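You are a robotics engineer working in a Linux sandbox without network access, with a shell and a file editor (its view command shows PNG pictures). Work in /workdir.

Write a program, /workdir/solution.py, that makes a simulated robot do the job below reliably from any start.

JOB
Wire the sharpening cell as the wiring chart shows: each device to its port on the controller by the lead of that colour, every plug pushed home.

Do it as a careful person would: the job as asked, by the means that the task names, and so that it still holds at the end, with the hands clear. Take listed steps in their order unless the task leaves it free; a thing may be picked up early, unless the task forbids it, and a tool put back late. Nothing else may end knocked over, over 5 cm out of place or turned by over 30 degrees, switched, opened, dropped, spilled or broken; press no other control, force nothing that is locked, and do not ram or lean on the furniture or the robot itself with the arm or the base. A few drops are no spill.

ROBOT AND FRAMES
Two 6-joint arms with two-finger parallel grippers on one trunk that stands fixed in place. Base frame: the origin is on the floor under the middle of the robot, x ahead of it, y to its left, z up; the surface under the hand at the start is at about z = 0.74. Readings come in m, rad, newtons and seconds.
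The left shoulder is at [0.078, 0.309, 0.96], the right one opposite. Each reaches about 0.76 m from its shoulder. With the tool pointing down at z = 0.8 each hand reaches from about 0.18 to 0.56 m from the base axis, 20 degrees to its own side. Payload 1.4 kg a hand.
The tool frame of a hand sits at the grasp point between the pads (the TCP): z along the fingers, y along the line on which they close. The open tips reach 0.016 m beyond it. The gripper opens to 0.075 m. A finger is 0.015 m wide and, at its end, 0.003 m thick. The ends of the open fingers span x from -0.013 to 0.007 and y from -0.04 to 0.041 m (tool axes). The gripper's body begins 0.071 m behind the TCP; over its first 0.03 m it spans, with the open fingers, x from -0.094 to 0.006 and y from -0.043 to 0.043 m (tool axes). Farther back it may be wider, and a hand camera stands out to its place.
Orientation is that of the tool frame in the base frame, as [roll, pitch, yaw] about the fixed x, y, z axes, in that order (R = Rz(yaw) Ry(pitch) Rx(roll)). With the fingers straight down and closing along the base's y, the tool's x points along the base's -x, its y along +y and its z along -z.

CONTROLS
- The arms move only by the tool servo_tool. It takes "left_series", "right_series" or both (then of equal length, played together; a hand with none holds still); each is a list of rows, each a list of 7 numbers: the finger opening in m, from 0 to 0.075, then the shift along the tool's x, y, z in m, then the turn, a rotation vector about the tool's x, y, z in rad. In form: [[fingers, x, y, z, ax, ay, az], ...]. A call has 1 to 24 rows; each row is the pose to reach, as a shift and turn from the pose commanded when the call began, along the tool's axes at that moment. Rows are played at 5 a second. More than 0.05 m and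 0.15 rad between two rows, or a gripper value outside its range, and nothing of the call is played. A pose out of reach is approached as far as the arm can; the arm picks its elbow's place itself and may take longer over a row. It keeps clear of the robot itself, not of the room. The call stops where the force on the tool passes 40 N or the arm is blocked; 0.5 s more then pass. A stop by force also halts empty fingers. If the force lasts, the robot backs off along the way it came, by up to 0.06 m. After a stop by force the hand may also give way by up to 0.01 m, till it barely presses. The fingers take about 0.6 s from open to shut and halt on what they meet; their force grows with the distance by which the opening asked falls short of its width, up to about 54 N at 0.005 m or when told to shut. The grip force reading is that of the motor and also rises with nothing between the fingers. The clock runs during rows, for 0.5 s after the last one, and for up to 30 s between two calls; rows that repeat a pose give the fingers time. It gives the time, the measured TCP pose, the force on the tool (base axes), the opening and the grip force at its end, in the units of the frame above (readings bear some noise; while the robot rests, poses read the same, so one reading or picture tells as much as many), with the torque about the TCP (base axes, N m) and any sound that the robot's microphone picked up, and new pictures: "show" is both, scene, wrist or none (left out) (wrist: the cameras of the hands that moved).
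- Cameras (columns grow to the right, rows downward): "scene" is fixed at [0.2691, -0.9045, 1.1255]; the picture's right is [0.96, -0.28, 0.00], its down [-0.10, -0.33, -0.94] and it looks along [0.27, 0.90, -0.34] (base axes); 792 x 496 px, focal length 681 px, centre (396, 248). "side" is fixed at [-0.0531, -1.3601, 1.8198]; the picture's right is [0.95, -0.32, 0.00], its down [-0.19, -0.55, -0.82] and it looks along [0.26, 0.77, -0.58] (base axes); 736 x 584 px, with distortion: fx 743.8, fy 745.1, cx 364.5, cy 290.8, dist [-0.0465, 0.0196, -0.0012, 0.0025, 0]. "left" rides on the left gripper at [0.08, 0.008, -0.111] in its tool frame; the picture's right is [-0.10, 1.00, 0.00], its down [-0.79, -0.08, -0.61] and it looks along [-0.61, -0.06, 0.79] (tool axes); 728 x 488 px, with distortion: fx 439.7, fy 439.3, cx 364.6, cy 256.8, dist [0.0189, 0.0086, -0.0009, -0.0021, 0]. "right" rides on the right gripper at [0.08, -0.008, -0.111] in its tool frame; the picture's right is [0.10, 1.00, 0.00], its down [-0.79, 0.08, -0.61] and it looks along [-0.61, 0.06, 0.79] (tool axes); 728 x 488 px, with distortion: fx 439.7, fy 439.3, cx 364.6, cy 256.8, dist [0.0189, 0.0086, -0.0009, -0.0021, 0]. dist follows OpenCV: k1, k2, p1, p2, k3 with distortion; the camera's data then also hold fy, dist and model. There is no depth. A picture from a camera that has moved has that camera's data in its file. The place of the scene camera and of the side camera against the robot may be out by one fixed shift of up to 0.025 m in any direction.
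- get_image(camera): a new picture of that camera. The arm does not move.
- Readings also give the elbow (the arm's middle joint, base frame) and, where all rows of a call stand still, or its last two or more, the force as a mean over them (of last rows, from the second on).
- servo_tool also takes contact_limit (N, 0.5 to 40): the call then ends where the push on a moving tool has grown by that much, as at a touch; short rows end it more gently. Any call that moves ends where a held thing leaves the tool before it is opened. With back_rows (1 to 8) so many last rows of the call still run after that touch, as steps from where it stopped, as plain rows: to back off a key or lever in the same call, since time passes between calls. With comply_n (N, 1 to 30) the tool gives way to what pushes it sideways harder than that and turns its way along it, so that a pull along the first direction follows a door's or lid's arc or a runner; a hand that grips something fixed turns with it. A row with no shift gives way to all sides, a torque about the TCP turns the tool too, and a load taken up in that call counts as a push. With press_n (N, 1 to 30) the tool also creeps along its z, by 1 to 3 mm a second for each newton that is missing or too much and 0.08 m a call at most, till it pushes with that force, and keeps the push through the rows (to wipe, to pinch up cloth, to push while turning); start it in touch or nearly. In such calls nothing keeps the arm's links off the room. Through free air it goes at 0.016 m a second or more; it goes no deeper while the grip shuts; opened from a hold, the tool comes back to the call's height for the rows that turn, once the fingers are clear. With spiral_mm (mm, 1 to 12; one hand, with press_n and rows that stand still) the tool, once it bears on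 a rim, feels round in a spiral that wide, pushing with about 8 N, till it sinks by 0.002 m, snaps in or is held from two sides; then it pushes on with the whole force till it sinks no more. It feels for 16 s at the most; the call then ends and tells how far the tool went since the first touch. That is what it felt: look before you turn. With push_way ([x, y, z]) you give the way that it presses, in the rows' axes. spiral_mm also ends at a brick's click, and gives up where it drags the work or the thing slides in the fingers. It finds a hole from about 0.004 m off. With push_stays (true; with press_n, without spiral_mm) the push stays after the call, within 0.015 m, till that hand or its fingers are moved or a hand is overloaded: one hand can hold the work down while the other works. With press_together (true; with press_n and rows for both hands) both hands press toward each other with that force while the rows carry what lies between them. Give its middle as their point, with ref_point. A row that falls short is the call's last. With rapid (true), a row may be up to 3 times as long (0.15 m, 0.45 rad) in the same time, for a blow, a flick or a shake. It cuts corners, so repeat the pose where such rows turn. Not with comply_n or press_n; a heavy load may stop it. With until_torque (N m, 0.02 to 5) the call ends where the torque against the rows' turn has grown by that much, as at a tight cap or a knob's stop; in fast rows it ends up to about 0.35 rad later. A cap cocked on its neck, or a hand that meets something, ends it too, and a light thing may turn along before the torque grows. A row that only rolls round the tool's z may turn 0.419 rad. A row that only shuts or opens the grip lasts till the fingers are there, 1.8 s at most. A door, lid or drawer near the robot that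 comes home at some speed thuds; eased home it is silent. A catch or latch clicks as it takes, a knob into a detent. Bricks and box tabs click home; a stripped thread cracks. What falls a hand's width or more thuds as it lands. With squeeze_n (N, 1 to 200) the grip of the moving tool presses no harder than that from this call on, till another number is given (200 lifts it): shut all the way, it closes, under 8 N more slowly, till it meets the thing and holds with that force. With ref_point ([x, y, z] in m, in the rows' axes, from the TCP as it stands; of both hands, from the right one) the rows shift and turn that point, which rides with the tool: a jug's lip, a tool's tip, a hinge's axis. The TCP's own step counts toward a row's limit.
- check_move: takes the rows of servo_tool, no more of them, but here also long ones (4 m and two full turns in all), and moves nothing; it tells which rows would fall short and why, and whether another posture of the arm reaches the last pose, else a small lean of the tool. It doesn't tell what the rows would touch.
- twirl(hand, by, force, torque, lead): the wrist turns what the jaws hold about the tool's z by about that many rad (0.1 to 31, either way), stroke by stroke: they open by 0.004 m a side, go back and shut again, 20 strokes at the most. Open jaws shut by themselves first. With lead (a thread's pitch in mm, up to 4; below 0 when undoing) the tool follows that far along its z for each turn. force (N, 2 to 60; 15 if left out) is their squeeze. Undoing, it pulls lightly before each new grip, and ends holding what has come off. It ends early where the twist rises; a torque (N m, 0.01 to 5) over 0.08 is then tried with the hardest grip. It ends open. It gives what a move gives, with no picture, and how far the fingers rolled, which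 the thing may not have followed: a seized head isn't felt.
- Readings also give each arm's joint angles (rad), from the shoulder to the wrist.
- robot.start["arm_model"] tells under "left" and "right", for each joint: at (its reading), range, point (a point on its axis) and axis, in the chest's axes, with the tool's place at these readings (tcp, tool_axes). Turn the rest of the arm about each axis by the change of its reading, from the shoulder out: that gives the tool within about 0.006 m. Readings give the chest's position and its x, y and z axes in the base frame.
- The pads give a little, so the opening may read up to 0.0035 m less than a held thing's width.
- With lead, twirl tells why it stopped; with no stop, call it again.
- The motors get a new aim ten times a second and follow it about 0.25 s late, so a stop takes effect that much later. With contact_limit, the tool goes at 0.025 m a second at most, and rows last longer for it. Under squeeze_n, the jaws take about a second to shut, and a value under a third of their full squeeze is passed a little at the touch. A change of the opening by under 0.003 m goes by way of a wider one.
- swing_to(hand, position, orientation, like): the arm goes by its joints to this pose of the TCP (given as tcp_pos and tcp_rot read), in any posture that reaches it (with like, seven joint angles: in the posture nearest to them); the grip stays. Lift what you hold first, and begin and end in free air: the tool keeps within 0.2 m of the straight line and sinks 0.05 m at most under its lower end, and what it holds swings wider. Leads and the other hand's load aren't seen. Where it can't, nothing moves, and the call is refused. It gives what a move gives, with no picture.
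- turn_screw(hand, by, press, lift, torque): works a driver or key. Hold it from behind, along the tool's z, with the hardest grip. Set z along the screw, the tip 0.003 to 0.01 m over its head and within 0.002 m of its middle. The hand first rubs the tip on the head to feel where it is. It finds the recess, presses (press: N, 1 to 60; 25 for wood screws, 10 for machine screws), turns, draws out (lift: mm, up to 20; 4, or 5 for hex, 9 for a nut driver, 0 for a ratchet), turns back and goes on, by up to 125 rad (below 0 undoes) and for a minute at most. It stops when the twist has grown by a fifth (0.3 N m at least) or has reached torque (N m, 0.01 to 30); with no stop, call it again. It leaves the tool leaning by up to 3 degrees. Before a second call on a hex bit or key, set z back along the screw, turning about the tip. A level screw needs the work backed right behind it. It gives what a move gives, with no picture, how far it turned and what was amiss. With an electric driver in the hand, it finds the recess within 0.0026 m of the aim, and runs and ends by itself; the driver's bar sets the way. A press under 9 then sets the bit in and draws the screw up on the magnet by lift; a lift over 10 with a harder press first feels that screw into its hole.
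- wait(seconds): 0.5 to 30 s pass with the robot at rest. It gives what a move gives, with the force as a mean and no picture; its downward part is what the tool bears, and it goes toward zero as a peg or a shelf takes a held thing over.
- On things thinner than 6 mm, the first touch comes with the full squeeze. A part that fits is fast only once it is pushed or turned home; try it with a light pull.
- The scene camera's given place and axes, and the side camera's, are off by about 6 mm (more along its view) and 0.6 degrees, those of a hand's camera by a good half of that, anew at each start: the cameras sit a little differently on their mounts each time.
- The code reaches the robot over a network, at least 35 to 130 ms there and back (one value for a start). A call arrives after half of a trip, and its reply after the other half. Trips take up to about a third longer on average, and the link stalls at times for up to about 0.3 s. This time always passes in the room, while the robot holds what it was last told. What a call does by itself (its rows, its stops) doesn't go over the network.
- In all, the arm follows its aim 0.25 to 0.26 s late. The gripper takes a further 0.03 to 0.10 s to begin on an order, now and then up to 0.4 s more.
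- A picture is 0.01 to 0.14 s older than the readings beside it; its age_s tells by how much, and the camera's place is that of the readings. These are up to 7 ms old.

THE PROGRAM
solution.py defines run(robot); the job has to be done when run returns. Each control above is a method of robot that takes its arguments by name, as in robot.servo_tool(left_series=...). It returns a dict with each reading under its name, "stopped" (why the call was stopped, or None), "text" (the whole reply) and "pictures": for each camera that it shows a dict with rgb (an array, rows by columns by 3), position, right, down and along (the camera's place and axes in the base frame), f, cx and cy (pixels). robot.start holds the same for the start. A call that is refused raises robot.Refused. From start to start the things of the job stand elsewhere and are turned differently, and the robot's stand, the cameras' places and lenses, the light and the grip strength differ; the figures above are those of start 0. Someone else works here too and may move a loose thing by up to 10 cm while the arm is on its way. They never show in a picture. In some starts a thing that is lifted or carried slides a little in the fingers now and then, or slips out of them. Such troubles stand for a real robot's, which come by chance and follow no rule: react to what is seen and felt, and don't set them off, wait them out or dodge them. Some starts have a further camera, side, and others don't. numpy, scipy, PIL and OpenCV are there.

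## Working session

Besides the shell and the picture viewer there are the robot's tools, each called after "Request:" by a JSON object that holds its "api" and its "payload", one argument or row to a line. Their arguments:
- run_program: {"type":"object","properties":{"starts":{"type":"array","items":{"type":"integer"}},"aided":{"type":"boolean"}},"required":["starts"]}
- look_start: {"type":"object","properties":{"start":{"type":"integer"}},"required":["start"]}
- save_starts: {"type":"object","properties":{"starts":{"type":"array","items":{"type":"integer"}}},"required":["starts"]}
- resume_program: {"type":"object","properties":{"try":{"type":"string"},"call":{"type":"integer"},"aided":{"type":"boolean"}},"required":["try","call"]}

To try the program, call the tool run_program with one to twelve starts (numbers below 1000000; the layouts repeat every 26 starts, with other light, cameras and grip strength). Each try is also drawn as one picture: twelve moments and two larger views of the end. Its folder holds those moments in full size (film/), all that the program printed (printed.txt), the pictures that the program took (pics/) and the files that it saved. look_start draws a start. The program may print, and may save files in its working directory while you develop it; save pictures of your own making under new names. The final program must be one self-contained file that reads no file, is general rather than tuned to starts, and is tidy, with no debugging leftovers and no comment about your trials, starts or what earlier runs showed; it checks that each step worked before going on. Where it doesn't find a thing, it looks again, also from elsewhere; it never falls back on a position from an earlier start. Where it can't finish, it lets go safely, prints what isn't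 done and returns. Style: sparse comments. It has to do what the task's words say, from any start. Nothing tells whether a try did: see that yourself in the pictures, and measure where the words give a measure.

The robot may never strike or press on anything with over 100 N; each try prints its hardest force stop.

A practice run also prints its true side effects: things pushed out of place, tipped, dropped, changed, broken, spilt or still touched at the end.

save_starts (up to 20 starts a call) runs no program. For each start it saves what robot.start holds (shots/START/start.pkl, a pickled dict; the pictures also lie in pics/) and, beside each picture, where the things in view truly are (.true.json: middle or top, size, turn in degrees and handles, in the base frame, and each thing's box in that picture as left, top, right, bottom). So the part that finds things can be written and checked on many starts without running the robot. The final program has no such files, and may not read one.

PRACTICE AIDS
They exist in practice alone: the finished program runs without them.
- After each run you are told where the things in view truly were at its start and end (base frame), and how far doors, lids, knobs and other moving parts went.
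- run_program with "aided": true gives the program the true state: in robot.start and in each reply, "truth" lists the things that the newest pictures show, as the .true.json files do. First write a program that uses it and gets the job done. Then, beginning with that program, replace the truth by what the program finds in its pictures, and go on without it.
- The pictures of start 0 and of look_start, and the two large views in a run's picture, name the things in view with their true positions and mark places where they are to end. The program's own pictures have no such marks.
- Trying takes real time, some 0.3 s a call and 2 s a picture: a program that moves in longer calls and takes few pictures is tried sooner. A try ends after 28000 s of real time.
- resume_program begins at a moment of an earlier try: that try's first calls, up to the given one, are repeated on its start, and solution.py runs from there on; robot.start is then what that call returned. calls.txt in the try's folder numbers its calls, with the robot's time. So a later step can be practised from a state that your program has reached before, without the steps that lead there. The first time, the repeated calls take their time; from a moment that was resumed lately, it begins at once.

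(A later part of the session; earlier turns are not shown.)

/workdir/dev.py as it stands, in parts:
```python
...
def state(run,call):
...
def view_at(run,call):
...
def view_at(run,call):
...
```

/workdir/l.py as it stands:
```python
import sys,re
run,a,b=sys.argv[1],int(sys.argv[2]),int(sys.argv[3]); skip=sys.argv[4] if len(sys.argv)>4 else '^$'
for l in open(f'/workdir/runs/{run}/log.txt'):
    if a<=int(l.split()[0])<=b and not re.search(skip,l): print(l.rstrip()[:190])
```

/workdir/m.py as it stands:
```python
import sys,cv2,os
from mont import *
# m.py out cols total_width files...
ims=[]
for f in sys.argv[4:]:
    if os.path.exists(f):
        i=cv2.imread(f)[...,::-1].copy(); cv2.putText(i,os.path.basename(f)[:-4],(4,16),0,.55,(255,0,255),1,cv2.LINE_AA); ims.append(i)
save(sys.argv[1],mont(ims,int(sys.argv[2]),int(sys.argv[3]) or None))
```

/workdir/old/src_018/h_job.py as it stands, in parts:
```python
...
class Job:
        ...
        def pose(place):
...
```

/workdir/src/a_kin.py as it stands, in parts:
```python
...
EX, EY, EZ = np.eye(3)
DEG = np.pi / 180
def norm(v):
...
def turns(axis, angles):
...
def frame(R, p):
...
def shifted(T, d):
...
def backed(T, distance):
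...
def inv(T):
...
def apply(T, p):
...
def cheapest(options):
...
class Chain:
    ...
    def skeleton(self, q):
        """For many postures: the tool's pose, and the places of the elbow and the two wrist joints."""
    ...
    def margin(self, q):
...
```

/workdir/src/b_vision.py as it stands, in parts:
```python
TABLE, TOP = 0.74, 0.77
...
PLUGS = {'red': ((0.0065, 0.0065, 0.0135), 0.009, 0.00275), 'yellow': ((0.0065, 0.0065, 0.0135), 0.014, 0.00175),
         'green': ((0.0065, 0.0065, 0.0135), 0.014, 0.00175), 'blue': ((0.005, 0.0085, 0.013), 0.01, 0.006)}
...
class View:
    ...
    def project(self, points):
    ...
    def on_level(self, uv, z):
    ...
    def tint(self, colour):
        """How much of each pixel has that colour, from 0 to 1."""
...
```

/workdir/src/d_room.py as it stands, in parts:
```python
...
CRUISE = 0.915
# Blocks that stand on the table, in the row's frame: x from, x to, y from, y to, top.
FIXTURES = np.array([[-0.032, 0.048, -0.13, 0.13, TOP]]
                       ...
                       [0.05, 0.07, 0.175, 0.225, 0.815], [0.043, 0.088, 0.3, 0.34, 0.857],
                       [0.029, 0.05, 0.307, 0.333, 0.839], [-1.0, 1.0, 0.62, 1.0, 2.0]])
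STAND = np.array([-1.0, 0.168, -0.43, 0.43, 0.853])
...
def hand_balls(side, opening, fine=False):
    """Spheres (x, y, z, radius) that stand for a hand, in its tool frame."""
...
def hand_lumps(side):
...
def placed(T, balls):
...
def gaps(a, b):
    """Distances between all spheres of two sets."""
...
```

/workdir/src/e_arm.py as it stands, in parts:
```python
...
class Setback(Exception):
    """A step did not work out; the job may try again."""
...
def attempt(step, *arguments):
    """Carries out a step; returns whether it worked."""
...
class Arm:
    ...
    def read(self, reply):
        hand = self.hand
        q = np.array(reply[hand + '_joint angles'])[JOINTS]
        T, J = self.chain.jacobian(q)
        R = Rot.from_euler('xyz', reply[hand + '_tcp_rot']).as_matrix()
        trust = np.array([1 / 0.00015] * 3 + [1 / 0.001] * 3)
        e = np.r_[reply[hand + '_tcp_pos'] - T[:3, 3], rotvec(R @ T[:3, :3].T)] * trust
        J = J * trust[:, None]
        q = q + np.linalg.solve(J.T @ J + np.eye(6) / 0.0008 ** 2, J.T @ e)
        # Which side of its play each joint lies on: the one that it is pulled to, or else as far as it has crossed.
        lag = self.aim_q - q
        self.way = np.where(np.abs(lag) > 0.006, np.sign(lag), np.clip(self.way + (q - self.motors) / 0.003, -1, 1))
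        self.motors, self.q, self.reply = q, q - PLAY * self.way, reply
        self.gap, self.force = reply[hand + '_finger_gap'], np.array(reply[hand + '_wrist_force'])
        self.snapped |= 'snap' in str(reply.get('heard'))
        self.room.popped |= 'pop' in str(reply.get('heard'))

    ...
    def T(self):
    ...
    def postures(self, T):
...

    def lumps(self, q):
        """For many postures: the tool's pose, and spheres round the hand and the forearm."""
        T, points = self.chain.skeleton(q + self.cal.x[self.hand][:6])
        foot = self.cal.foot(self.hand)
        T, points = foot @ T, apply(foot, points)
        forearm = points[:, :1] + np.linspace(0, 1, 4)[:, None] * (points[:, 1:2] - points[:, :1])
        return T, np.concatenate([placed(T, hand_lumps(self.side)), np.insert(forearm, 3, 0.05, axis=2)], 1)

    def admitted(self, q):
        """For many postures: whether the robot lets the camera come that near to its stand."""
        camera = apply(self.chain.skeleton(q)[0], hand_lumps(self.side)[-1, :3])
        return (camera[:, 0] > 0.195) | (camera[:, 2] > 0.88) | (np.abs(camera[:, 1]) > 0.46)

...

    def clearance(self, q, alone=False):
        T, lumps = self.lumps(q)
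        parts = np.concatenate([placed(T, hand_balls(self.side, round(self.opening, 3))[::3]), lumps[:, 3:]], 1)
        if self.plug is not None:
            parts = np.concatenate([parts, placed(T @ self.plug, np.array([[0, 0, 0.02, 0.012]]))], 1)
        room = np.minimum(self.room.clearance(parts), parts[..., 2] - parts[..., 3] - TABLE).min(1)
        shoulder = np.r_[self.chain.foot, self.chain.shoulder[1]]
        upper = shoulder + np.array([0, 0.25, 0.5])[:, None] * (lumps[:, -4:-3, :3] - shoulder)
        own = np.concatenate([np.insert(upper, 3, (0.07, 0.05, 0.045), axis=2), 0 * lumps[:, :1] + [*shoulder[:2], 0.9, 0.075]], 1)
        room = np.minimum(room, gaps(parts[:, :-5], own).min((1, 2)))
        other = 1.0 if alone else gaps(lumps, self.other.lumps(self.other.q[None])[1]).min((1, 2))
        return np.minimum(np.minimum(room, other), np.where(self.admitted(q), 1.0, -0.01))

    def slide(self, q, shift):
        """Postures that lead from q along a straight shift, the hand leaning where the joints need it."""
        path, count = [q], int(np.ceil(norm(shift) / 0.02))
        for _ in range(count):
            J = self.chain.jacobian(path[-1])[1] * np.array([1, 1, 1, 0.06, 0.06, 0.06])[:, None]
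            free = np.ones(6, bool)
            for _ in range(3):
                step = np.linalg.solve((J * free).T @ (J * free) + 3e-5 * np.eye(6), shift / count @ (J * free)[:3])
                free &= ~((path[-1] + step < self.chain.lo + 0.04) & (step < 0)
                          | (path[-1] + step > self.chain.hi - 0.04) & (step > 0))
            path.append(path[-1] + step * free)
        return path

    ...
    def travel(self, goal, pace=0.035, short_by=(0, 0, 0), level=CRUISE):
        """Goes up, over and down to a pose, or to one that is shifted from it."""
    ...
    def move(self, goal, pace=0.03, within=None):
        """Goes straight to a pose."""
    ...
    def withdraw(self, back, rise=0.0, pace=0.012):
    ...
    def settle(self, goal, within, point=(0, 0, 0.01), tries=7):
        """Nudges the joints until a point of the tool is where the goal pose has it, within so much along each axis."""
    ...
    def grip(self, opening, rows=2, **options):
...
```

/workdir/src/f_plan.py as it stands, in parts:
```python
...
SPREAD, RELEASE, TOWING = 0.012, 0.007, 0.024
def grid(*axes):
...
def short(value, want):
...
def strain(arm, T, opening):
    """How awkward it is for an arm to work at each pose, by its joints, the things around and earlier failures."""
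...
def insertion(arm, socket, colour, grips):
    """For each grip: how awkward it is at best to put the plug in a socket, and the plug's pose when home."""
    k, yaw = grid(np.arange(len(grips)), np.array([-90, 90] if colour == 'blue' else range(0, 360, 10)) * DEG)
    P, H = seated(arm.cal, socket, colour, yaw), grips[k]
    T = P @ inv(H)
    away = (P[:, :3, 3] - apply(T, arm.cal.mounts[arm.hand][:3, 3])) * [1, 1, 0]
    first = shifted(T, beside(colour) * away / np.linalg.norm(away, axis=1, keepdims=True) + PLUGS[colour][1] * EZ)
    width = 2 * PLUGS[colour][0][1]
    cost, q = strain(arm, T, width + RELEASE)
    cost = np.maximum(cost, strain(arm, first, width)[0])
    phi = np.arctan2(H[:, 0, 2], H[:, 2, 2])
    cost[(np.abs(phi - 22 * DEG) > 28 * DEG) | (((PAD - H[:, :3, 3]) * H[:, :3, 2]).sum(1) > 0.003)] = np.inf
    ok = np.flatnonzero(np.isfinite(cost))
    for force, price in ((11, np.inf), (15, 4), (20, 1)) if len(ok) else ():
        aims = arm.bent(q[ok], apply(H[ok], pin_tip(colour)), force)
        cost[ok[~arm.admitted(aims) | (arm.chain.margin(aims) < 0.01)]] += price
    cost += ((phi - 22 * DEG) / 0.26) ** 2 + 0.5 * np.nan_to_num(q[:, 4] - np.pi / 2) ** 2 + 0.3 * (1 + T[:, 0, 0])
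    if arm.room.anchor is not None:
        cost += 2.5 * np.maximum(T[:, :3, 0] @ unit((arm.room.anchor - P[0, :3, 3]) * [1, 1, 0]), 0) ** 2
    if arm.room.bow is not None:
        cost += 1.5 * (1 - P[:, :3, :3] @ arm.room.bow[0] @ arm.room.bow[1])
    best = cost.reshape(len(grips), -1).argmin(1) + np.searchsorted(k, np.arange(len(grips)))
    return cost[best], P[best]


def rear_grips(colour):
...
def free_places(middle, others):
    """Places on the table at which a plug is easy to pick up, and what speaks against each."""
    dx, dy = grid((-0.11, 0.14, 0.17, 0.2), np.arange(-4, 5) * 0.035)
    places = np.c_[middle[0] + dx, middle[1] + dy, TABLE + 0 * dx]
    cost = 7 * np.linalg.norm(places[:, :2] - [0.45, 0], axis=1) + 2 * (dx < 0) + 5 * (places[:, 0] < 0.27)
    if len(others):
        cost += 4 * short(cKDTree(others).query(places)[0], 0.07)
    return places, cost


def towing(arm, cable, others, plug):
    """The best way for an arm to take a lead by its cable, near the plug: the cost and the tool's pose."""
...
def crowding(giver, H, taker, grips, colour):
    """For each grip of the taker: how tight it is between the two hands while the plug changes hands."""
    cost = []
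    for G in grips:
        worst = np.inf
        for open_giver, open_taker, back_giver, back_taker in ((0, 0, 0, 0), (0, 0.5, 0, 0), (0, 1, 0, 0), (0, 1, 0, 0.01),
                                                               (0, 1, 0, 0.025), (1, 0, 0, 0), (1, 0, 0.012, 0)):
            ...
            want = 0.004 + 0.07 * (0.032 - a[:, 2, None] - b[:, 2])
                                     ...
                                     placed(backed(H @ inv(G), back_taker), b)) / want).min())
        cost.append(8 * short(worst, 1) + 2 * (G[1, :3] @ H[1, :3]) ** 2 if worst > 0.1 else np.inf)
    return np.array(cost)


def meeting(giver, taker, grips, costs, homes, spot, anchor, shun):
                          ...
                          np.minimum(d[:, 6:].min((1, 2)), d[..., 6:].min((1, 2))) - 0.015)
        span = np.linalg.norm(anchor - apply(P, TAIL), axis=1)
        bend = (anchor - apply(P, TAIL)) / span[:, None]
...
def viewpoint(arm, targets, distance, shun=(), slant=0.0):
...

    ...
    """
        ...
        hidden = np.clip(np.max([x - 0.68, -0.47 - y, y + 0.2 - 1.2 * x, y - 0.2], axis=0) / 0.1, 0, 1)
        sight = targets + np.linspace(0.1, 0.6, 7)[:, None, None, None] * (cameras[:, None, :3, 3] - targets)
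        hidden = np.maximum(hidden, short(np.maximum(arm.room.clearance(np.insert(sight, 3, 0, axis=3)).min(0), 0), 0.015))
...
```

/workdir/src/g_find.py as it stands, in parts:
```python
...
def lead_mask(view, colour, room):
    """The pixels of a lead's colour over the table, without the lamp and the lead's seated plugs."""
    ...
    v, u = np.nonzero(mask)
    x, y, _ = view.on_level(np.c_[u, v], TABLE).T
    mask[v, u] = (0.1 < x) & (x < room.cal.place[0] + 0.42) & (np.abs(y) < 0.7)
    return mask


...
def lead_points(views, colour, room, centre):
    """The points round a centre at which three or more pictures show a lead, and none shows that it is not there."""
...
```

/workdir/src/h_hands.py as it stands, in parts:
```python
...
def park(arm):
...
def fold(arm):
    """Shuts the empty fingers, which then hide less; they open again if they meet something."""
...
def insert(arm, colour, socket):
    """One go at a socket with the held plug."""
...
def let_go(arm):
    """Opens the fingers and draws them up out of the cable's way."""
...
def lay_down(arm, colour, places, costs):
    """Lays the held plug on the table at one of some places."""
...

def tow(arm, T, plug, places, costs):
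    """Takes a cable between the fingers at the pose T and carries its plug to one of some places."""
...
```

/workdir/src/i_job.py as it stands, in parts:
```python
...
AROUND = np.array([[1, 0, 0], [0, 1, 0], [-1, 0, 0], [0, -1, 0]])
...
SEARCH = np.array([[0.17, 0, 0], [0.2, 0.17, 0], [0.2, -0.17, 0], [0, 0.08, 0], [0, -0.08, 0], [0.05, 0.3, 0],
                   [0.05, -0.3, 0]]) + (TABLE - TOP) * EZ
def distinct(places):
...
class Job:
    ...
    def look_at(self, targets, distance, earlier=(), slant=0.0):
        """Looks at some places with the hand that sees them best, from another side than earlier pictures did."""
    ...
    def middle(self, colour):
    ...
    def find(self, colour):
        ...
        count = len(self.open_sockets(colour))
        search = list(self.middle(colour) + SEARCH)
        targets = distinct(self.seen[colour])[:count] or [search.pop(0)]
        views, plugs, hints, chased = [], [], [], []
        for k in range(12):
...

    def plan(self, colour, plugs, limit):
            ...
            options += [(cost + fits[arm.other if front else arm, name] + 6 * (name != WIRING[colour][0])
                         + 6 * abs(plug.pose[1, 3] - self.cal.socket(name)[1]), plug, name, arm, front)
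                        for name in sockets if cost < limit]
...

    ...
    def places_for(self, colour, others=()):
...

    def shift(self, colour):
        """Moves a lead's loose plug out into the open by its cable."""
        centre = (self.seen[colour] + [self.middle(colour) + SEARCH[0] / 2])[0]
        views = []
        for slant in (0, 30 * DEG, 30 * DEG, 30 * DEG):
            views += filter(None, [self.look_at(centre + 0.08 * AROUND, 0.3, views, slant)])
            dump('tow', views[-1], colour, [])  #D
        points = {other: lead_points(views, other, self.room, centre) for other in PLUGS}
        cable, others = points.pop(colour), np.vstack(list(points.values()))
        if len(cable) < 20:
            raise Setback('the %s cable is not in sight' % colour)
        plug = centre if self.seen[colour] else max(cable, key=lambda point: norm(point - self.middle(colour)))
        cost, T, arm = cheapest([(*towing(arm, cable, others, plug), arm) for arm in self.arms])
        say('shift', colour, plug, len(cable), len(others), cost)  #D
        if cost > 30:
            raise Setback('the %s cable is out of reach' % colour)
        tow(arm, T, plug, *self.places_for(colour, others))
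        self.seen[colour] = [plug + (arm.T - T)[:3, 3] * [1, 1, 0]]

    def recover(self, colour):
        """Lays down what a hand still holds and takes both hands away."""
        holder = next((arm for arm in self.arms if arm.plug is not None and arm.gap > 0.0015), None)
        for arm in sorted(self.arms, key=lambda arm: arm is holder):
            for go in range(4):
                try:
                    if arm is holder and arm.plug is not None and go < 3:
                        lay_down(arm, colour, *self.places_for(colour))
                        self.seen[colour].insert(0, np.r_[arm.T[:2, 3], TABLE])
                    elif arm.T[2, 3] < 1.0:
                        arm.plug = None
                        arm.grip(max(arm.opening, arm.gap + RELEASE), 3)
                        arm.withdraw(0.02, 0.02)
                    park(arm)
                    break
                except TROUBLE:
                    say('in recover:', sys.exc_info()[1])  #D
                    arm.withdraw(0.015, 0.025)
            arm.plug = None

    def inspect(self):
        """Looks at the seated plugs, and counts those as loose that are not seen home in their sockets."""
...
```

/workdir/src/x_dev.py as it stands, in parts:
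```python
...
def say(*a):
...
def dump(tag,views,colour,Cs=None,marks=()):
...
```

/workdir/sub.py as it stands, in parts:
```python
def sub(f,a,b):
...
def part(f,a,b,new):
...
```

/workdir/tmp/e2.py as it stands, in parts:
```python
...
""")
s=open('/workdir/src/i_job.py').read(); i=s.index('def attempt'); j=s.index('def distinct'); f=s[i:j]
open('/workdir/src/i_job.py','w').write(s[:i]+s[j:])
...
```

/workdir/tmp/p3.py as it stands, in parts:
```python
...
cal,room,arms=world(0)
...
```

View /workdir/tmp/m.png

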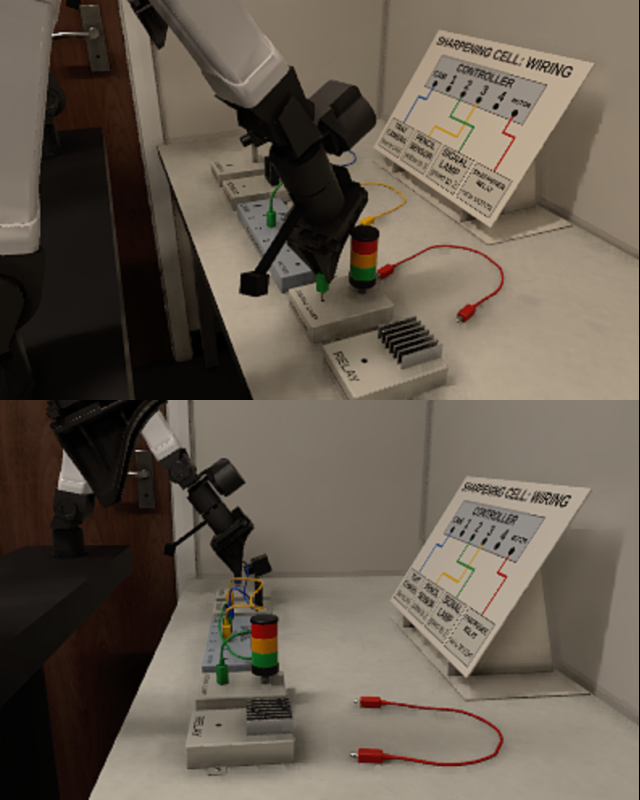

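```bash
cd /workdir && python3 ev.py 039 46 | sed 's/.*591 //' | cut -c1-1500; ls runs/039_start46 | grep tow | head -12 | tr '\n' ' '; python3 m.py tmp/m.png 4 1600 $(ls runs/039_start46/*tow.jpg | head -8)
```

```text
! None {'left hand out of reach': 'row 2 (row 2: arm would m | 632 Xb no loose is in sight | 644 TOW | 680 Xb is not between fingers | 694 Xb is no longer where it was | 731 Xb fingers do not get down to | 745 TOW | 795 Xb fingers do not get down to | 873 +r:MOTOR | 894 Xr lies badly for hands | 907 Xr cable is not in sight | 916 Xr lies badly for hands | 930 Xr cable is not in sight | 939 Xr lies badly for hands | 954 TOW | 975 Xr is out of reach | 988 Xr cable is not in sight | 1001 Xb lies badly for hands | 1013 TOW | 1104 ATTEMPT failed is held badly for its socket | 1198 +b:camera | 1209 Xr lies badly for hands | 1223 Xr cable is not in sight | 1232 Xr lies badly for hands | 1246 Xr cable is not in sight | 1258 Xr is out of reach | 1271 Xr cable is not in sight | 1284 Xr cable is not in sight | 1303 Xr lies badly for hands | 1316 Xr cable is not in sight | 1325 Xr lies badly for hands | 1339 Xr cable is not in sight | 1352 Xr right arm cannot reach a pose | 1365 Xr is out of reach | 1379 Xr cable is not in sight | 1399 Xr lies badly for hands | 1415 TOW | 1515 +r:relay | 1534 END 'wall': 3666
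d0637_tow.jpg d0639_tow.jpg d0641_tow.jpg d0644_tow.jpg d0738_tow.jpg d0740_tow.jpg d0743_tow.jpg d0745_tow.jpg d0900_tow.jpg d0902_tow.jpg d0905_tow.jpg d0907_tow.jpg 
```

View /workdir/tmp/m.png

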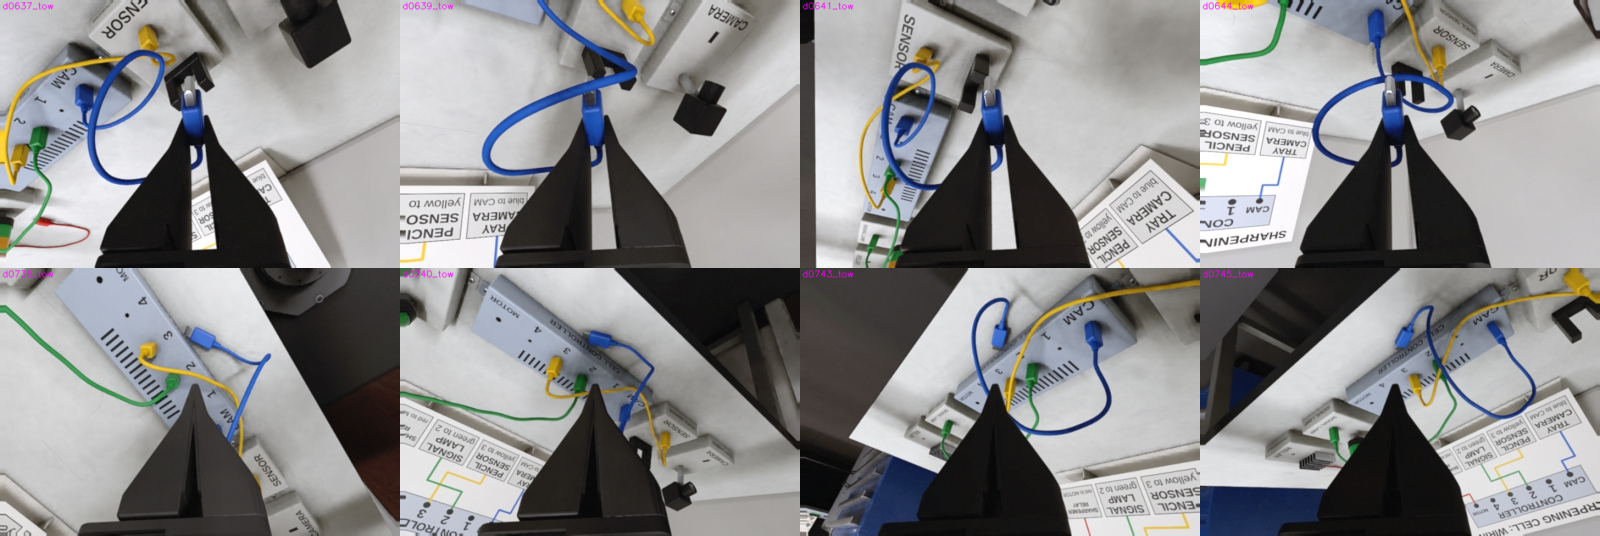

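```bash
cd /workdir && python3 m.py tmp/m.png 4 1600 $(ls runs/039_start46/*tow.jpg | sed -n 9,12p); python3 l.py 039_start46 880 908 | cut -c1-200; cat > tmp/r5.py <<'E'
from dev import *
run='039_start46'; job=state(run,900); vs=[view_at(run,c) for c in (900,902,905,907)]
print(job.seen, job.cal.place)
centre=job.seen['red'][0]
for v in vs: print(v.hand, v.T[:3,3], lead_mask(v,'red',job.room).sum(), (v.tint('red')>.5).sum(), v.project(centre))
print(len(lead_points(vs,'red',job.room,centre)))
cv2.imwrite('tmp/m2.png',np.hstack([cv2.resize(lead_mask(v,'red',job.room)*200+v.vivid.astype(np.uint8)*55,(400,268)) for v in vs]))
a=cv2.imread('tmp/m.png'); b=cv2.imread('tmp/m2.png'); cv2.imwrite('tmp/m.png',np.vstack([a,b]))
E
PYTHONPATH=$PYTHONPATH:. python3 tmp/r5.py
```

```text
 880 find red 0 left [] 0 TRUE [0.405, -0.085, 0.784] t0 y-19.0 z[0.76, 0.807] [0.505, -0.264, 0.746] t90 y30.0 z[0.74, 0.753]
 882 find red 1 left [] 0 TRUE [0.405, -0.085, 0.784] t0 y-19.0 z[0.76, 0.807] [0.505, -0.264, 0.746] t90 y30.0 z[0.74, 0.753]
 887 find red 2 right [] 0 TRUE [0.405, -0.085, 0.784] t0 y-19.0 z[0.76, 0.807] [0.505, -0.264, 0.746] t90 y30.0 z[0.74, 0.753]
 889 find red 3 right [] 0 TRUE [0.405, -0.085, 0.784] t0 y-19.0 z[0.76, 0.807] [0.505, -0.264, 0.746] t90 y30.0 z[0.74, 0.753]
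 891 find red 4 right [] 2 TRUE [0.405, -0.085, 0.784] t0 y-19.0 z[0.76, 0.807] [0.505, -0.264, 0.746] t90 y30.0 z[0.74, 0.753]
 894   fit 0.79 (0.493 -0.268 0.745) (0.086 -0.996 0.022) (0.018 1.000)
 894 find red 5 right ['(0.493 -0.268 0.747)'] 2 TRUE [0.405, -0.085, 0.784] t0 y-19.0 z[0.76, 0.807] [0.505, -0.264, 0.746] t90 y30.0 z[0.74, 0.753]
 894   option (0.493 -0.268 0.747) left True inf [np.float64(0.0)]
 894   option (0.493 -0.268 0.747) left False inf [15]
 894   option (0.493 -0.268 0.747) right True inf [15]
 894   option (0.493 -0.268 0.747) right False inf [np.float64(0.0)]
 894 SETBACK red the red plug lies badly for the hands
 907 SETBACK red the red cable is not in sight
{'red': [array([ 0.493, -0.268,  0.747])], 'yellow': [], 'green': [], 'blue': [array([0.352, 0.104, 0.749])]} [0.395 0.017]
right [ 0.412 -0.279  1.043] 1661 1661 [365.426 125.448]
right [ 0.43  -0.087  1.01 ] 254 2311 [360.889 131.466]
right [ 0.405 -0.451  1.004] 1446 4038 [365.845 126.116]
right [ 0.191 -0.594  0.946] 289 1087 [365.75  129.704]
8
```

View /workdir/tmp/m.png

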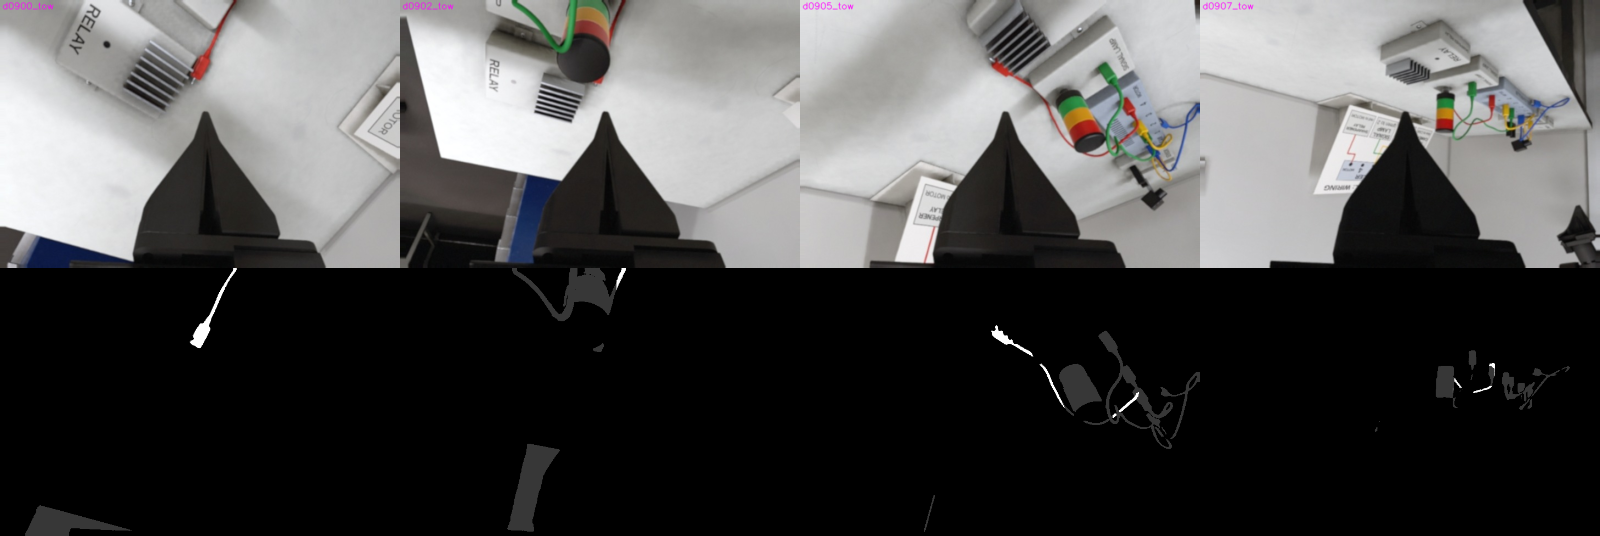

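```bash
cd /workdir && python3 l.py 039_start45 95 120 'label|option|overlain|fit|hole' | cut -c1-220; python3 l.py 039_start44 1021 1048 'label|option|overlain|fit|hole' | cut -c1-220;  python3 l.py 039_start44 1285 1340 'label|option|overlain|fit|hole' | grep -E "meet|squeeze|at " | cut -c1-160; grep -n "def covered" -A14 src/b_vision.py; grep -n "def blocked" -A12 src/*.py
```

```text
 105 lower 0.0,0.0,2.5 2.6,-2.3,1.6 -1.9,2.0,1.7 -0.7,0.9,0.5 3.5,-2.8,-0.1 -1.4,1.4,0.0 1.4,1.2,-0.4 0.4,0.1,-3.5 -0.5,1.3,-3.7 -0.5,1.3,-3.9 1.3,1.5,-4.2 1.4,1.5,-4.2 1.6,1.4,-4.2 1.6,1.5,
 105 landed (1.9 1.6 0.0) away (0.998 0.064 -0.000)
 112   UP b 0.075 1 tilt 5
 112    ! servo_tool stopped in row 3 (right hand): the force on the tool passed its limit at 40 N (the readings are from after the stop); the commanded pose is now the measured one {'heard'
 115 push 4:-4.9 8:-6.1 11:-7.1 14:-8.2 17:-9.3 20:-11.5 relaxed -11.25 True TRUE (-10.5 4.3 -1.1) tilt 5 yaw -179.0
 115 DONE blue CAM (0.999 0.039 -0.014)
1021 low (-6.4 -14.2 1.0) 0.14 0.36 TRUE (-12.4 -4.6 1.0) tilt 90 yaw -141.0
1021 SETBACK blue the blue plug is no longer where it was
1036 shift blue (0.541 0.056 0.745) 800 687 1.30
1043 tow left (0.477 0.060 0.755) (-0.209 -0.276 0.916) gap 0.0021
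1043 tow to (0.506 0.114 0.767) 1.66
1044    ! servo_tool stopped in row 14 (left hand): the force on the tool passed its limit at 64 N (the readings are from after the stop); the commanded pose is now the measured one {}
1046 SETBACK blue the left arm was stopped on its way
1286 meet right 6.33 (0.457 -0.043 0.958) (0.108 -0.987 -0.122) [phi 35.0 psi -90 s -5.0 off -0.0 y 0.0] q2 1.32 2.28
1297 at (-0.228 -0.120 0.144) giver moved 0.21 load (0.000 0.000 0.000 0.000 0.000 0.000)
1298 squeeze 10 1.50
1304 meet right 4.15 (0.465 0.087 0.928) (-0.072 -0.997 -0.004) [phi 35.0 psi 90 s -5.0 off -0.0 y 0.0] q2 2.21 1.33
1315 at (0.072 -0.066 0.785) giver moved 0.21 load (0.000 0.000 0.000 0.000 0.000 0.000)
1316 squeeze 10 1.40
1322 meet right 7.14 (0.453 0.120 0.982) (-0.106 -0.921 0.376) [phi 40.0 psi 90 s -5.0 off 0.0 y 0.0] q2 2.15 1.97
1332 at (0.816 0.044 0.430) giver moved 0.36 load (0.000 0.000 0.000 -0.700 0.000 0.233)
1333 squeeze 10 1.50
92:    def covered(self, points):
93-        """Which points, given in the camera's frame, the hands or the boxes may cover."""
94-        distance = np.linalg.norm(points, axis=1, keepdims=True)
95-        along = points / distance @ self.hands[:, :3].T
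96-        beside = (self.hands[:, :3] ** 2).sum(1) - along ** 2
97-        radius = self.hands[:, 3]
98-        return (((beside < radius ** 2) & (along > radius) & (along < distance + 0.5 * radius)).any(1)
99-                | blocked(apply(self.T, points), self.T[:3, 3], self.blocks, 0.001))
100-
101-    def tint(self, colour):
102-        """How much of each pixel has that colour, from 0 to 1."""
103-        if colour not in self.masks:
104-            hue, span = HUES[colour]
105-            chroma = self.sat * self.val * (np.abs((self.hue - hue + 180) % 360 - 180) < span)
106-            near = cv2.dilate(chroma * self.vivid, disc(5))
src/b_vision.py:29:def blocked(points, eye, blocks, margin):
src/b_vision.py-30-    """Which points have one of the blocks, widened by a margin, between them and the eye."""
src/b_vision.py-31-    ray = eye - points + 1e-9
src/b_vision.py-32-    hit = np.zeros(points.shape[:-1], bool)
src/b_vision.py-33-    for x0, x1, y0, y1, top in blocks:
src/b_vision.py-34-        a, b = (np.array([x0, y0, 0]) - margin - points) / ray, (np.array([x1, y1, top]) + margin - points) / ray
src/b_vision.py-35-        hit |= np.maximum(np.minimum(a, b).max(-1), 0) < np.minimum(np.maximum(a, b).min(-1), 1)
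src/b_vision.py-36-    return hit
src/b_vision.py-37-
src/b_vision.py-38-
src/b_vision.py-39-def segment_distance(p, a, b):
src/b_vision.py-40-    s = np.clip((p - a) @ (b - a) / ((b - a) @ (b - a) + 1e-12), 0, 1)
src/b_vision.py-41-    return np.linalg.norm(p - a - s[:, None] * (b - a), axis=1)
```

```bash
cd /workdir && cat runs/03[4-9]_start*/log.txt | grep -E "squeeze" | awk '{print $3, $4}' | python3 -c "
import sys,collections
L=[l.split() for l in sys.stdin]; C=collections.Counter()
for i,(a,b) in enumerate(L):
    if a=='10' and float(b)>-.15: print(round(float(b),1), round(float(L[i+1][1]),1) if i+1<len(L) and L[i+1][0]=='200' else '-', end=' | ')
print(len(L))"; python3 l.py 039_start44 1262 1300 'label|option|overlain|fit|hole' | grep -E "in hand|take|shut" | cut -c1-200; python3 m.py tmp/m.png 4 1440 $(ls runs/039_start44/d1{29,31,32}*take.jpg | head -4); python3 -c "
from dev import *
print(state('039_start44',1044).cal.place)"
```

```text
-0.0 -0.4 | -0.1 -1.0 | -0.1 -1.1 | 1.9 0.6 | 0.2 -0.6 | -0.1 -0.5 | -0.1 -0.9 | -0.1 -0.9 | 1.9 -0.8 | 0.0 -1.1 | -0.0 -0.8 | 0.3 -0.6 | -0.0 -1.1 | -0.1 -0.7 | 4.6 - | -0.1 -1.0 | -0.0 -0.7 | -0.0 -0.7 | 1.8 -0.8 | -0.1 -0.8 | 0.2 -1.0 | -0.0 -0.7 | 2.0 1.6 | 4.1 - | 0.1 -0.9 | 1.3 - | 2.5 - | 1.3 - | -0.0 -0.8 | 0.1 -0.7 | 0.3 -0.6 | -0.1 -0.8 | -0.0 -0.8 | 0.3 -0.2 | -0.1 -1.0 | -0.0 -0.5 | 0.1 -0.6 | 0.1 -1.0 | -0.1 -0.8 | 0.1 -0.9 | 0.0 -0.6 | 0.1 -0.5 | 0.0 -1.2 | -0.1 -0.7 | -0.1 -0.9 | -0.0 -0.8 | 0.9 -0.7 | 2.4 - | 2.6 - | 0.7 -0.6 | -0.0 -0.7 | -0.1 -0.9 | 0.3 -0.7 | -0.0 -0.6 | 0.0 -0.9 | -0.0 -1.0 | -0.0 -0.9 | -0.1 -1.2 | -0.1 -0.9 | 0.6 -0.3 | 2.0 - | -0.1 -0.9 | 0.1 -0.8 | 0.1 -0.6 | 2.2 - | 1.5 - | -0.0 -0.7 | 1.5 - | 1.4 - | 1.5 - | 1.9 - | 2.0 - | 0.2 -0.7 | -0.0 -0.8 | -0.1 -0.8 | -0.0 -0.6 | -0.1 -1.1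 | 825
1266 shut left [phi 105.0 psi -60 s -7.7 off 1.2 y -0.1] 0.0089 None
1268 in hand left [phi 105.0 psi -90 s -7.7 off 1.2 y 0.0] -> [phi 105.1 psi -90 s -7.1 off 0.5 y -0.1] 0.90 0.0089 TRUE (-5.7 -2.1 -1.4) tilt 92 yaw 103.0
1270 in hand left [phi 105.1 psi -90 s -7.1 off 0.5 y -0.1] -> [phi 105.1 psi -90 s -8.0 off 1.5 y -0.2] 0.75 0.0089 TRUE (-3.4 0.2 0.9) tilt 105 yaw 69.0
1275 take (-1.3 1.2 -3.4) 3.55 0.57 0.03297 TRUE (-5.6 -1.3 1.2) tilt 105 yaw 70.0
1277 take (0.8 -0.2 -1.0) 0.62 0.58 0.02174 TRUE (-5.5 -1.9 2.4) tilt 105 yaw 70.0
1286 in hand right [phi -134.0 psi -180 s 11.5 off 0.0 y -0.0] -> [phi -134.1 psi -180 s 11.7 off 1.0 y 0.1] 0.83 0.0159 TRUE (-5.4 -3.4 2.9) tilt 105 yaw 70.0
1290 in hand right [phi -134.1 psi -180 s 11.7 off 1.0 y 0.1] -> [phi -134.1 psi -180 s 11.9 off 1.1 y -0.8] 0.79 0.016 TRUE (-5.0 -2.4 4.2) tilt 83 yaw -172.0
1294 take (-1.5 8.9 -1.1) 2.86 0.76 0.03252 TRUE (-5.8 0.2 -3.4) tilt 83 yaw -173.0
1296 take (0.0 0.0 -2.9) 3.94 0.67 0.13 TRUE (-8.7 2.4 -2.9) tilt 83 yaw -173.0
[ 0.4   -0.032]
```

View /workdir/tmp/m.png

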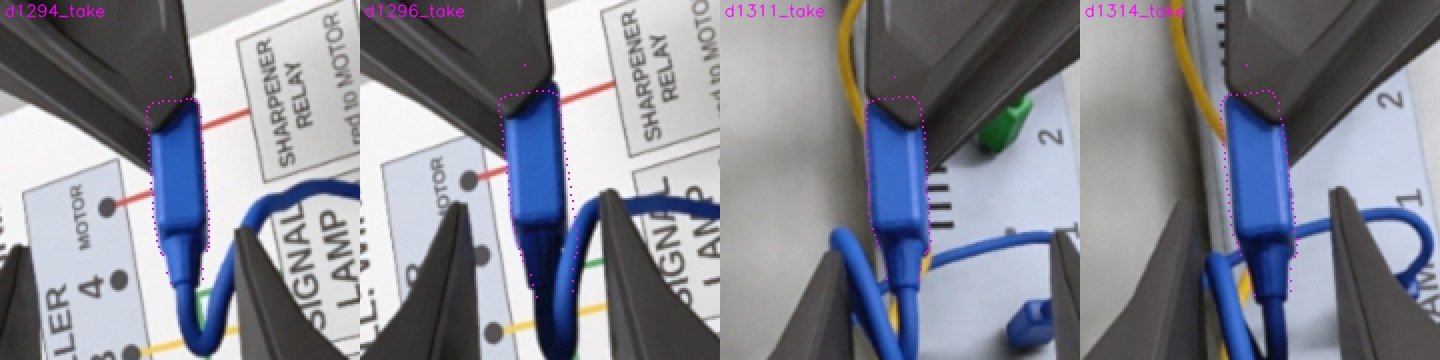

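```bash
cd /workdir && cat sub.py && cat > tmp/e1.py <<'E'
from sub import *
# upper arm in the model
part('src/e_arm.py',"    def lumps(self, q):","    def admitted(self, q):",'''    def lumps(self, q):
        """For many postures: the tool's pose, and spheres: 6 round the hand, 4 the forearm and 4 the upper arm."""
        T, points = self.chain.skeleton(q + self.cal.x[self.hand][:6])
        foot = self.cal.foot(self.hand)
        T, points = foot @ T, apply(foot, points)
        elbow, shoulder = points[:, :1], np.r_[self.chain.foot, self.chain.shoulder[1]]
        fore = elbow + np.linspace(0, 1, 4)[:, None] * (points[:, 1:2] - elbow)
        upper = shoulder + np.linspace(0, 0.75, 4)[:, None] * (elbow - shoulder)
        return T, np.concatenate([placed(T, hand_lumps(self.side)), np.insert(fore, 3, 0.05, axis=2),
                                  np.insert(upper, 3, (0.07, 0.055, 0.055, 0.055), axis=2)], 1)

''')
part('src/e_arm.py',"    def clearance(self, q, alone=False):","    def slide(self, q, shift):",'''    def clearance(self, q, alone=False):
        """For many postures: how far the arm is from the room, from itself and, unless alone, from the other arm."""
        T, lumps = self.lumps(q)
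        hand = np.concatenate([placed(T, hand_balls(self.side, round(self.opening, 3))[::3]), lumps[:, 3:6]], 1)
        if self.plug is not None:
            hand = np.concatenate([hand, placed(T @ self.plug, np.array([[0, 0, 0.02, 0.012]]))], 1)
        parts = np.concatenate([hand, lumps[:, 6:10]], 1)
        room = np.minimum(self.room.clearance(parts), parts[..., 2] - parts[..., 3] - TABLE).min(1)
        own = np.concatenate([lumps[:, 10:13] - np.outer((0, 0.005, 0.01), (0, 0, 0, 1)),
                              0 * lumps[:, :1] + [*self.chain.foot, 0.9, 0.075]], 1)
        other = 1.0 if alone else gaps(lumps, self.other.lumps(self.other.q[None])[1]).min((1, 2))
        return np.minimum(np.minimum(room, gaps(hand, own).min((1, 2))), np.where(self.admitted(q), other, -0.01))

''')
sub('src/e_arm.py',"self.gap, self.force = reply[hand + '_finger_gap'], np.array(reply[hand + '_wrist_force'])","self.gap = reply[hand + '_finger_gap']")
part('src/f_plan.py',"        ok = np.flatnonzero(np.isfinite(cost))\n        for arm, T in zip((giver, taker), poses):","        span = np.linalg.norm(anchor",'''        ok = np.flatnonzero(np.isfinite(cost))
        back = [arm.postures(backed(T[ok], 0.05)) for arm, T in zip((giver, taker), poses)]
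        fine = np.flatnonzero(np.minimum(giver.chain.margin(back[0]), taker.chain.margin(back[1])) > 0.05)[:1500]
        if not len(fine):
            return np.inf, None, None
        ok = ok[fine]
        P, k, cost, across = P[ok], k[ok], cost[ok], poses[1][ok, :3, 0]
        a, b = giver.lumps(qa[ok])[1], taker.lumps(qb[ok])[1]
        both = np.concatenate([a[:, :10], b[:, :10]], 1)
        d = np.min([gaps(a, b), gaps(giver.lumps(back[0][fine])[1], b), gaps(a, taker.lumps(back[1][fine])[1])], axis=0)
        d[:, :6, :6] = np.inf
        free = np.minimum(giver.room.clearance(both).min(1), d.min((1, 2)) - 0.015)
''')
sub('src/f_plan.py',"""        cost.append(8 * short(worst, 1) + 2 * (G[1, :3] @ H[1, :3]) ** 2 if worst > 0.1 else np.inf)
""","""        bodies = min(gaps(placed(backed(np.eye(4), back), hand_lumps(giver.side)[2:]),
                          placed(backed(H @ inv(G), 0.03 - back), hand_lumps(taker.side)[2:])).min() for back in (0, 0.03))
        cost.append(8 * short(worst, 1) + 6 * short(bodies, 0.025) + 2 * (G[1, :3] @ H[1, :3]) ** 2 if worst > 0.1 else np.inf)
""")
# the table's area, the door's lever
sub('src/g_find.py',"""    x, y, _ = view.on_level(np.c_[u, v], TABLE).T
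    mask[v, u] = (0.1 < x) & (x < room.cal.place[0] + 0.42) & (np.abs(y) < 0.7)
""","""    x, y = (view.on_level(np.c_[u, v], TABLE)[:, :2] - room.cal.place).T
    mask[v, u] = (-0.115 < x) & (x < 0.42) & (np.abs(y) < 0.57)
""")
sub('src/d_room.py',"[0.029, 0.05, 0.307, 0.333, 0.839], [-1.0, 1.0, 0.62, 1.0, 2.0]])","[0.029, 0.05, 0.307, 0.333, 0.839], [-1.0, 1.0, 0.62, 1.0, 2.0], [-0.4, -0.17, 0.57, 1.0, 1.1]])")
sub('src/d_room.py',"# Blocks that stand on the table, in the row's frame: x from, x to, y from, y to, top.","# The boxes, what stands on them, the wall and the door's lever, in the row's frame: x from, x to, y from, y to, top.")
# places, towing
part('src/f_plan.py',"    dx, dy = grid((-0.11,","    if len(others):\n        cost += 4 * short",'''    dx, dy = grid((0.14, 0.17, 0.2), np.arange(-4, 5) * 0.035)
    places = np.c_[middle[0] + dx, middle[1] + dy, TABLE + 0 * dx]
    cost = 7 * np.linalg.norm(places[:, :2] - [0.45, 0], axis=1)
''')
s=open('src/h_hands.py').read(); i=s.index('def tow(')
open('src/h_hands.py','w').write(s[:i]+'''def catch(arm, T):
    """Takes a cable between the fingers at the pose T."""
    park(arm.other)
    arm.opening = TOWING
    arm.room.tried.append(T)
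    arm.travel(T, 0.025, 0.025 * EZ)
    arm.move(shifted(T, 0.015 * EZ), 0.01, 0.002)
    arm.move(T, 0.005)
    arm.settle(T, (0.002, 0.002, 0.001), tries=2)
    arm.grip(0.0, 4)
    say('tow', arm.hand, T[:3, 3], (arm.T - T)[:3, 3] * 1e3, 'gap', arm.gap)  #D
    if not 0.0005 < arm.gap < 0.005:
        let_go(arm)
        raise Setback('the fingers did not catch the cable')


def tow(arm, plug, places, costs):
    """Carries a plug by its held cable to one of some places."""
    T = arm.T
    hanging = min(norm(T[:3, 3] - plug), 0.15)
    k, share, yaw, pitch = grid(np.arange(len(places)), (1.0, 0.75, 0.5), np.arange(-1, 2) * 30 * DEG, np.arange(3) * 15 * DEG)
    shifts = (places[k] - plug) * [1, 1, 0] * share[:, None]
    ends = T[:3, 3] + shifts + (TABLE + 0.02 + 0.1 * hanging - T[2, 3]) * EZ
    goals = frame(turns(-EY, pitch) @ turns(EZ, yaw) @ T[:3, :3], ends)
    cost = (costs[k] + strain(arm, goals, TOWING)[0] + 4 * (1 - share) + 8 * short(np.linalg.norm(shifts, axis=1), 0.08)
            + yaw ** 2 + pitch ** 2 + 10 * short(arm.room.clearance(np.insert(ends - 0.016 * EZ, 3, 0, axis=1)), 0.05))
    if arm.room.anchor is not None:
        cost += 60 * np.maximum(np.linalg.norm(ends - arm.room.anchor, axis=1) - min(0.32 - 1.2 * hanging, 0.22), 0)
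    say('tow to', ends[cost.argmin()], cost.min(), share[cost.argmin()], yaw[cost.argmin()], pitch[cost.argmin()])  #D
    if np.isfinite(cost.min()):
        arm.travel(goals[cost.argmin()], 0.02, 0.025 * EZ, TOP + 0.05 + 0.5 * hanging)
        arm.move(goals[cost.argmin()], 0.006)
    let_go(arm)
''')
part('src/i_job.py',"    def shift(self, colour):","    def inspect(self):",'''    def shift(self, colour):
        """Moves a lead's loose plug out into the open by its cable."""
        centre = (self.seen[colour] + [self.middle(colour) + SEARCH[0] / 2])[0]
        views, cable = [], []
        for k in range(7):
            views += filter(None, [self.look_at(centre + np.vstack([0.08 * AROUND, 0.01 * AROUND]), 0.3, views, min(k, 1) * 0.5)])
            dump('tow', views[-1], colour, [])  #D
            if len(views) > 3:
                cable = lead_points(views, colour, self.room, centre)
                if (np.linalg.norm(cable - centre, axis=1) < 0.08).sum() > 100:
                    break
        if len(cable) < 20:
            raise Setback('the %s cable is not in sight' % colour)
        others = np.vstack([lead_points(views, other, self.room, centre) for other in PLUGS if other != colour])
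        plug = centre if self.seen[colour] else max(cable, key=lambda point: norm(point - self.middle(colour)))
        for _ in range(2):
            cost, T, arm = cheapest([(*towing(arm, cable, others, plug), arm) for arm in self.arms])
            say('shift', colour, plug, len(views), len(cable), len(others), cost)  #D
            if cost < 30 and attempt(catch, arm, T):
                tow(arm, plug, *self.places_for(colour, others))
                self.seen[colour] = [plug + (arm.T - T)[:3, 3] * [1, 1, 0], plug]
                return
        raise Setback('the %s cable is out of reach' % colour)

    def retire(self, arm, colour):
        if arm.plug is not None:
            lay_down(arm, colour, *self.places_for(colour))
            self.seen[colour].insert(0, np.r_[arm.T[:2, 3], TABLE])
        park(arm)

    def recover(self, colour):
        """Lays down what a hand still holds and takes both hands away."""
        holder = next((arm for arm in self.arms if arm.plug is not None and arm.gap > 0.0015), None)
        arms = sorted(self.arms, key=lambda arm: arm is holder)
        for arm in arms:
            if arm is not holder:
                arm.plug = None
                if arm.T[2, 3] < 1.0:
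                    arm.grip(max(arm.opening, arm.gap + RELEASE), 3)
                    arm.withdraw(0.02, 0.02)
        for _ in range(4):
            arms = [arm for arm in arms if not attempt(self.retire, arm, colour)]
            for arm in arms:
                if arm.plug is None:
                    fold(arm)
                arm.withdraw(0.015, 0.025)
        if holder is not None and holder.plug is not None:
            let_go(holder)

''')
sub('src/i_job.py',"""        search = list(self.middle(colour) + SEARCH)
        targets = distinct(self.seen[colour])[:count] or [search.pop(0)]
""","""        seen = distinct(self.seen[colour])
        search = seen[count:] + list(self.middle(colour) + SEARCH)
        targets = seen[:count] or [search.pop(0)]
""")
sub('src/i_job.py',"+ 6 * abs(plug.pose[1, 3]","+ 18 * abs(plug.pose[1, 3]")
sub('src/f_plan.py',"np.linspace(0.1, 0.6, 7)[:, None, None, None]","np.array([0.05, 0.1, 0.15, 0.2, 0.3, 0.4, 0.5, 0.6])[:, None, None, None]")
E
PYTHONPATH=$PYTHONPATH:. python3 tmp/e1.py && python3 build.py && python3 lint.py | grep -v "in top"; grep -n "\.force" src/*.py; cat tmp/p3.py; grep -n "def places_for" -B1 -A4 src/i_job.py
```

```text
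def sub(f,a,b):
    f='/workdir/src/'+f
    s=open(f).read()
    assert s.count(a)==1,(f,s.count(a),a)
    open(f,'w').write(s.replace(a,b))
def part(f,a,b,new):
    f='/workdir/src/'+f
    s=open(f).read(); i=s.index(a); j=s.index(b,i+1) if b else len(s)
    open(f,'w').write(s[:i]+new+s[j:])
src/e_arm.py:60:        self.gap, self.force = reply[hand + '_finger_gap'], np.array(reply[hand + '_wrist_force'])
from off import *
cal,room,arms=world(0)
for n,(place,plugs) in LAY.items():
    cal.place=np.array([.40,-.08]) if place is None else place; o=[]
    for colour,(port,dev_) in WIRING.items():
        R,rc=rear_grips(colour); opts=[]; t0=time.process_time()
        fits={(a,s):(insertion(a,s,colour,R)[0]+rc).min() for a in arms.values() for s in (port,dev_)}
        for c,p,yaw in plugs:
            if c!=colour: continue
            P=lying(c,p,(yaw-90)*DEG)
            for a in arms.values():
                for front in (True,False):
                    cost,T,op=picking(a,Plug(P,[]),c,front)
                    if not np.isfinite(cost): continue
                    H=inv(T)@P
                    for s in (port,dev_):
                        opts.append((cost+fits[a.other if front else a,s]+6*abs(p[1]-cal.socket(s)[1])+6*(s!=port),a.hand[0]+"FR"[not front]+" pick %.1f q%.2f "%(cost,a.postures(T)[2])+"DP"[s==port]))
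        c,t=cheapest(opts+[(99,'')]); o.append('%s %4.1f %s'%(colour[0],c,t))
    print('%2d'%n,' | '.join(o),'%.1fs'%(time.process_time()-t0))
182-
183:    def places_for(self, colour, others=()):
184-        seen = [place for other, places in self.seen.items() if other != colour for place in places]
185-        return free_places(self.middle(colour), seen + list(others))
186-
187-    def shift(self, colour):Traceback (most recent call last):
  File "/workdir/tmp/e1.py", line 3, in <module>
    part('src/e_arm.py',"    def lumps(self, q):","    def admitted(self, q):",'''    def lumps(self, q):
    ~~~~^^^^^^^^^^^^^^^^^^^^^^^^^^^^^^^^^^^^^^^^^^^^^^^^^^^^^^^^^^^^^^^^^^^^^^^^^^^^^^^^^^^^^^^^^^^^^^^^^
            """For many postures: the tool's pose, and spheres: 6 round the hand, 4 the forearm and 4 the upper arm."""
            ^^^^^^^^^^^^^^^^^^^^^^^^^^^^^^^^^^^^^^^^^^^^^^^^^^^^^^^^^^^^^^^^^^^^^^^^^^^^^^^^^^^^^^^^^^^^^^^^^^^^^^^^^^^
    ...<8 lines>...
    
    
    ''')
    ^^^^
  File "/workdir/sub.py", line 8, in part
    s=open(f).read(); i=s.index(a); j=s.index(b,i+1) if b else len(s)
      ~~~~^^^
FileNotFoundError: [Errno 2] No such file or directory: '/workdir/src/src/e_arm.py'
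```

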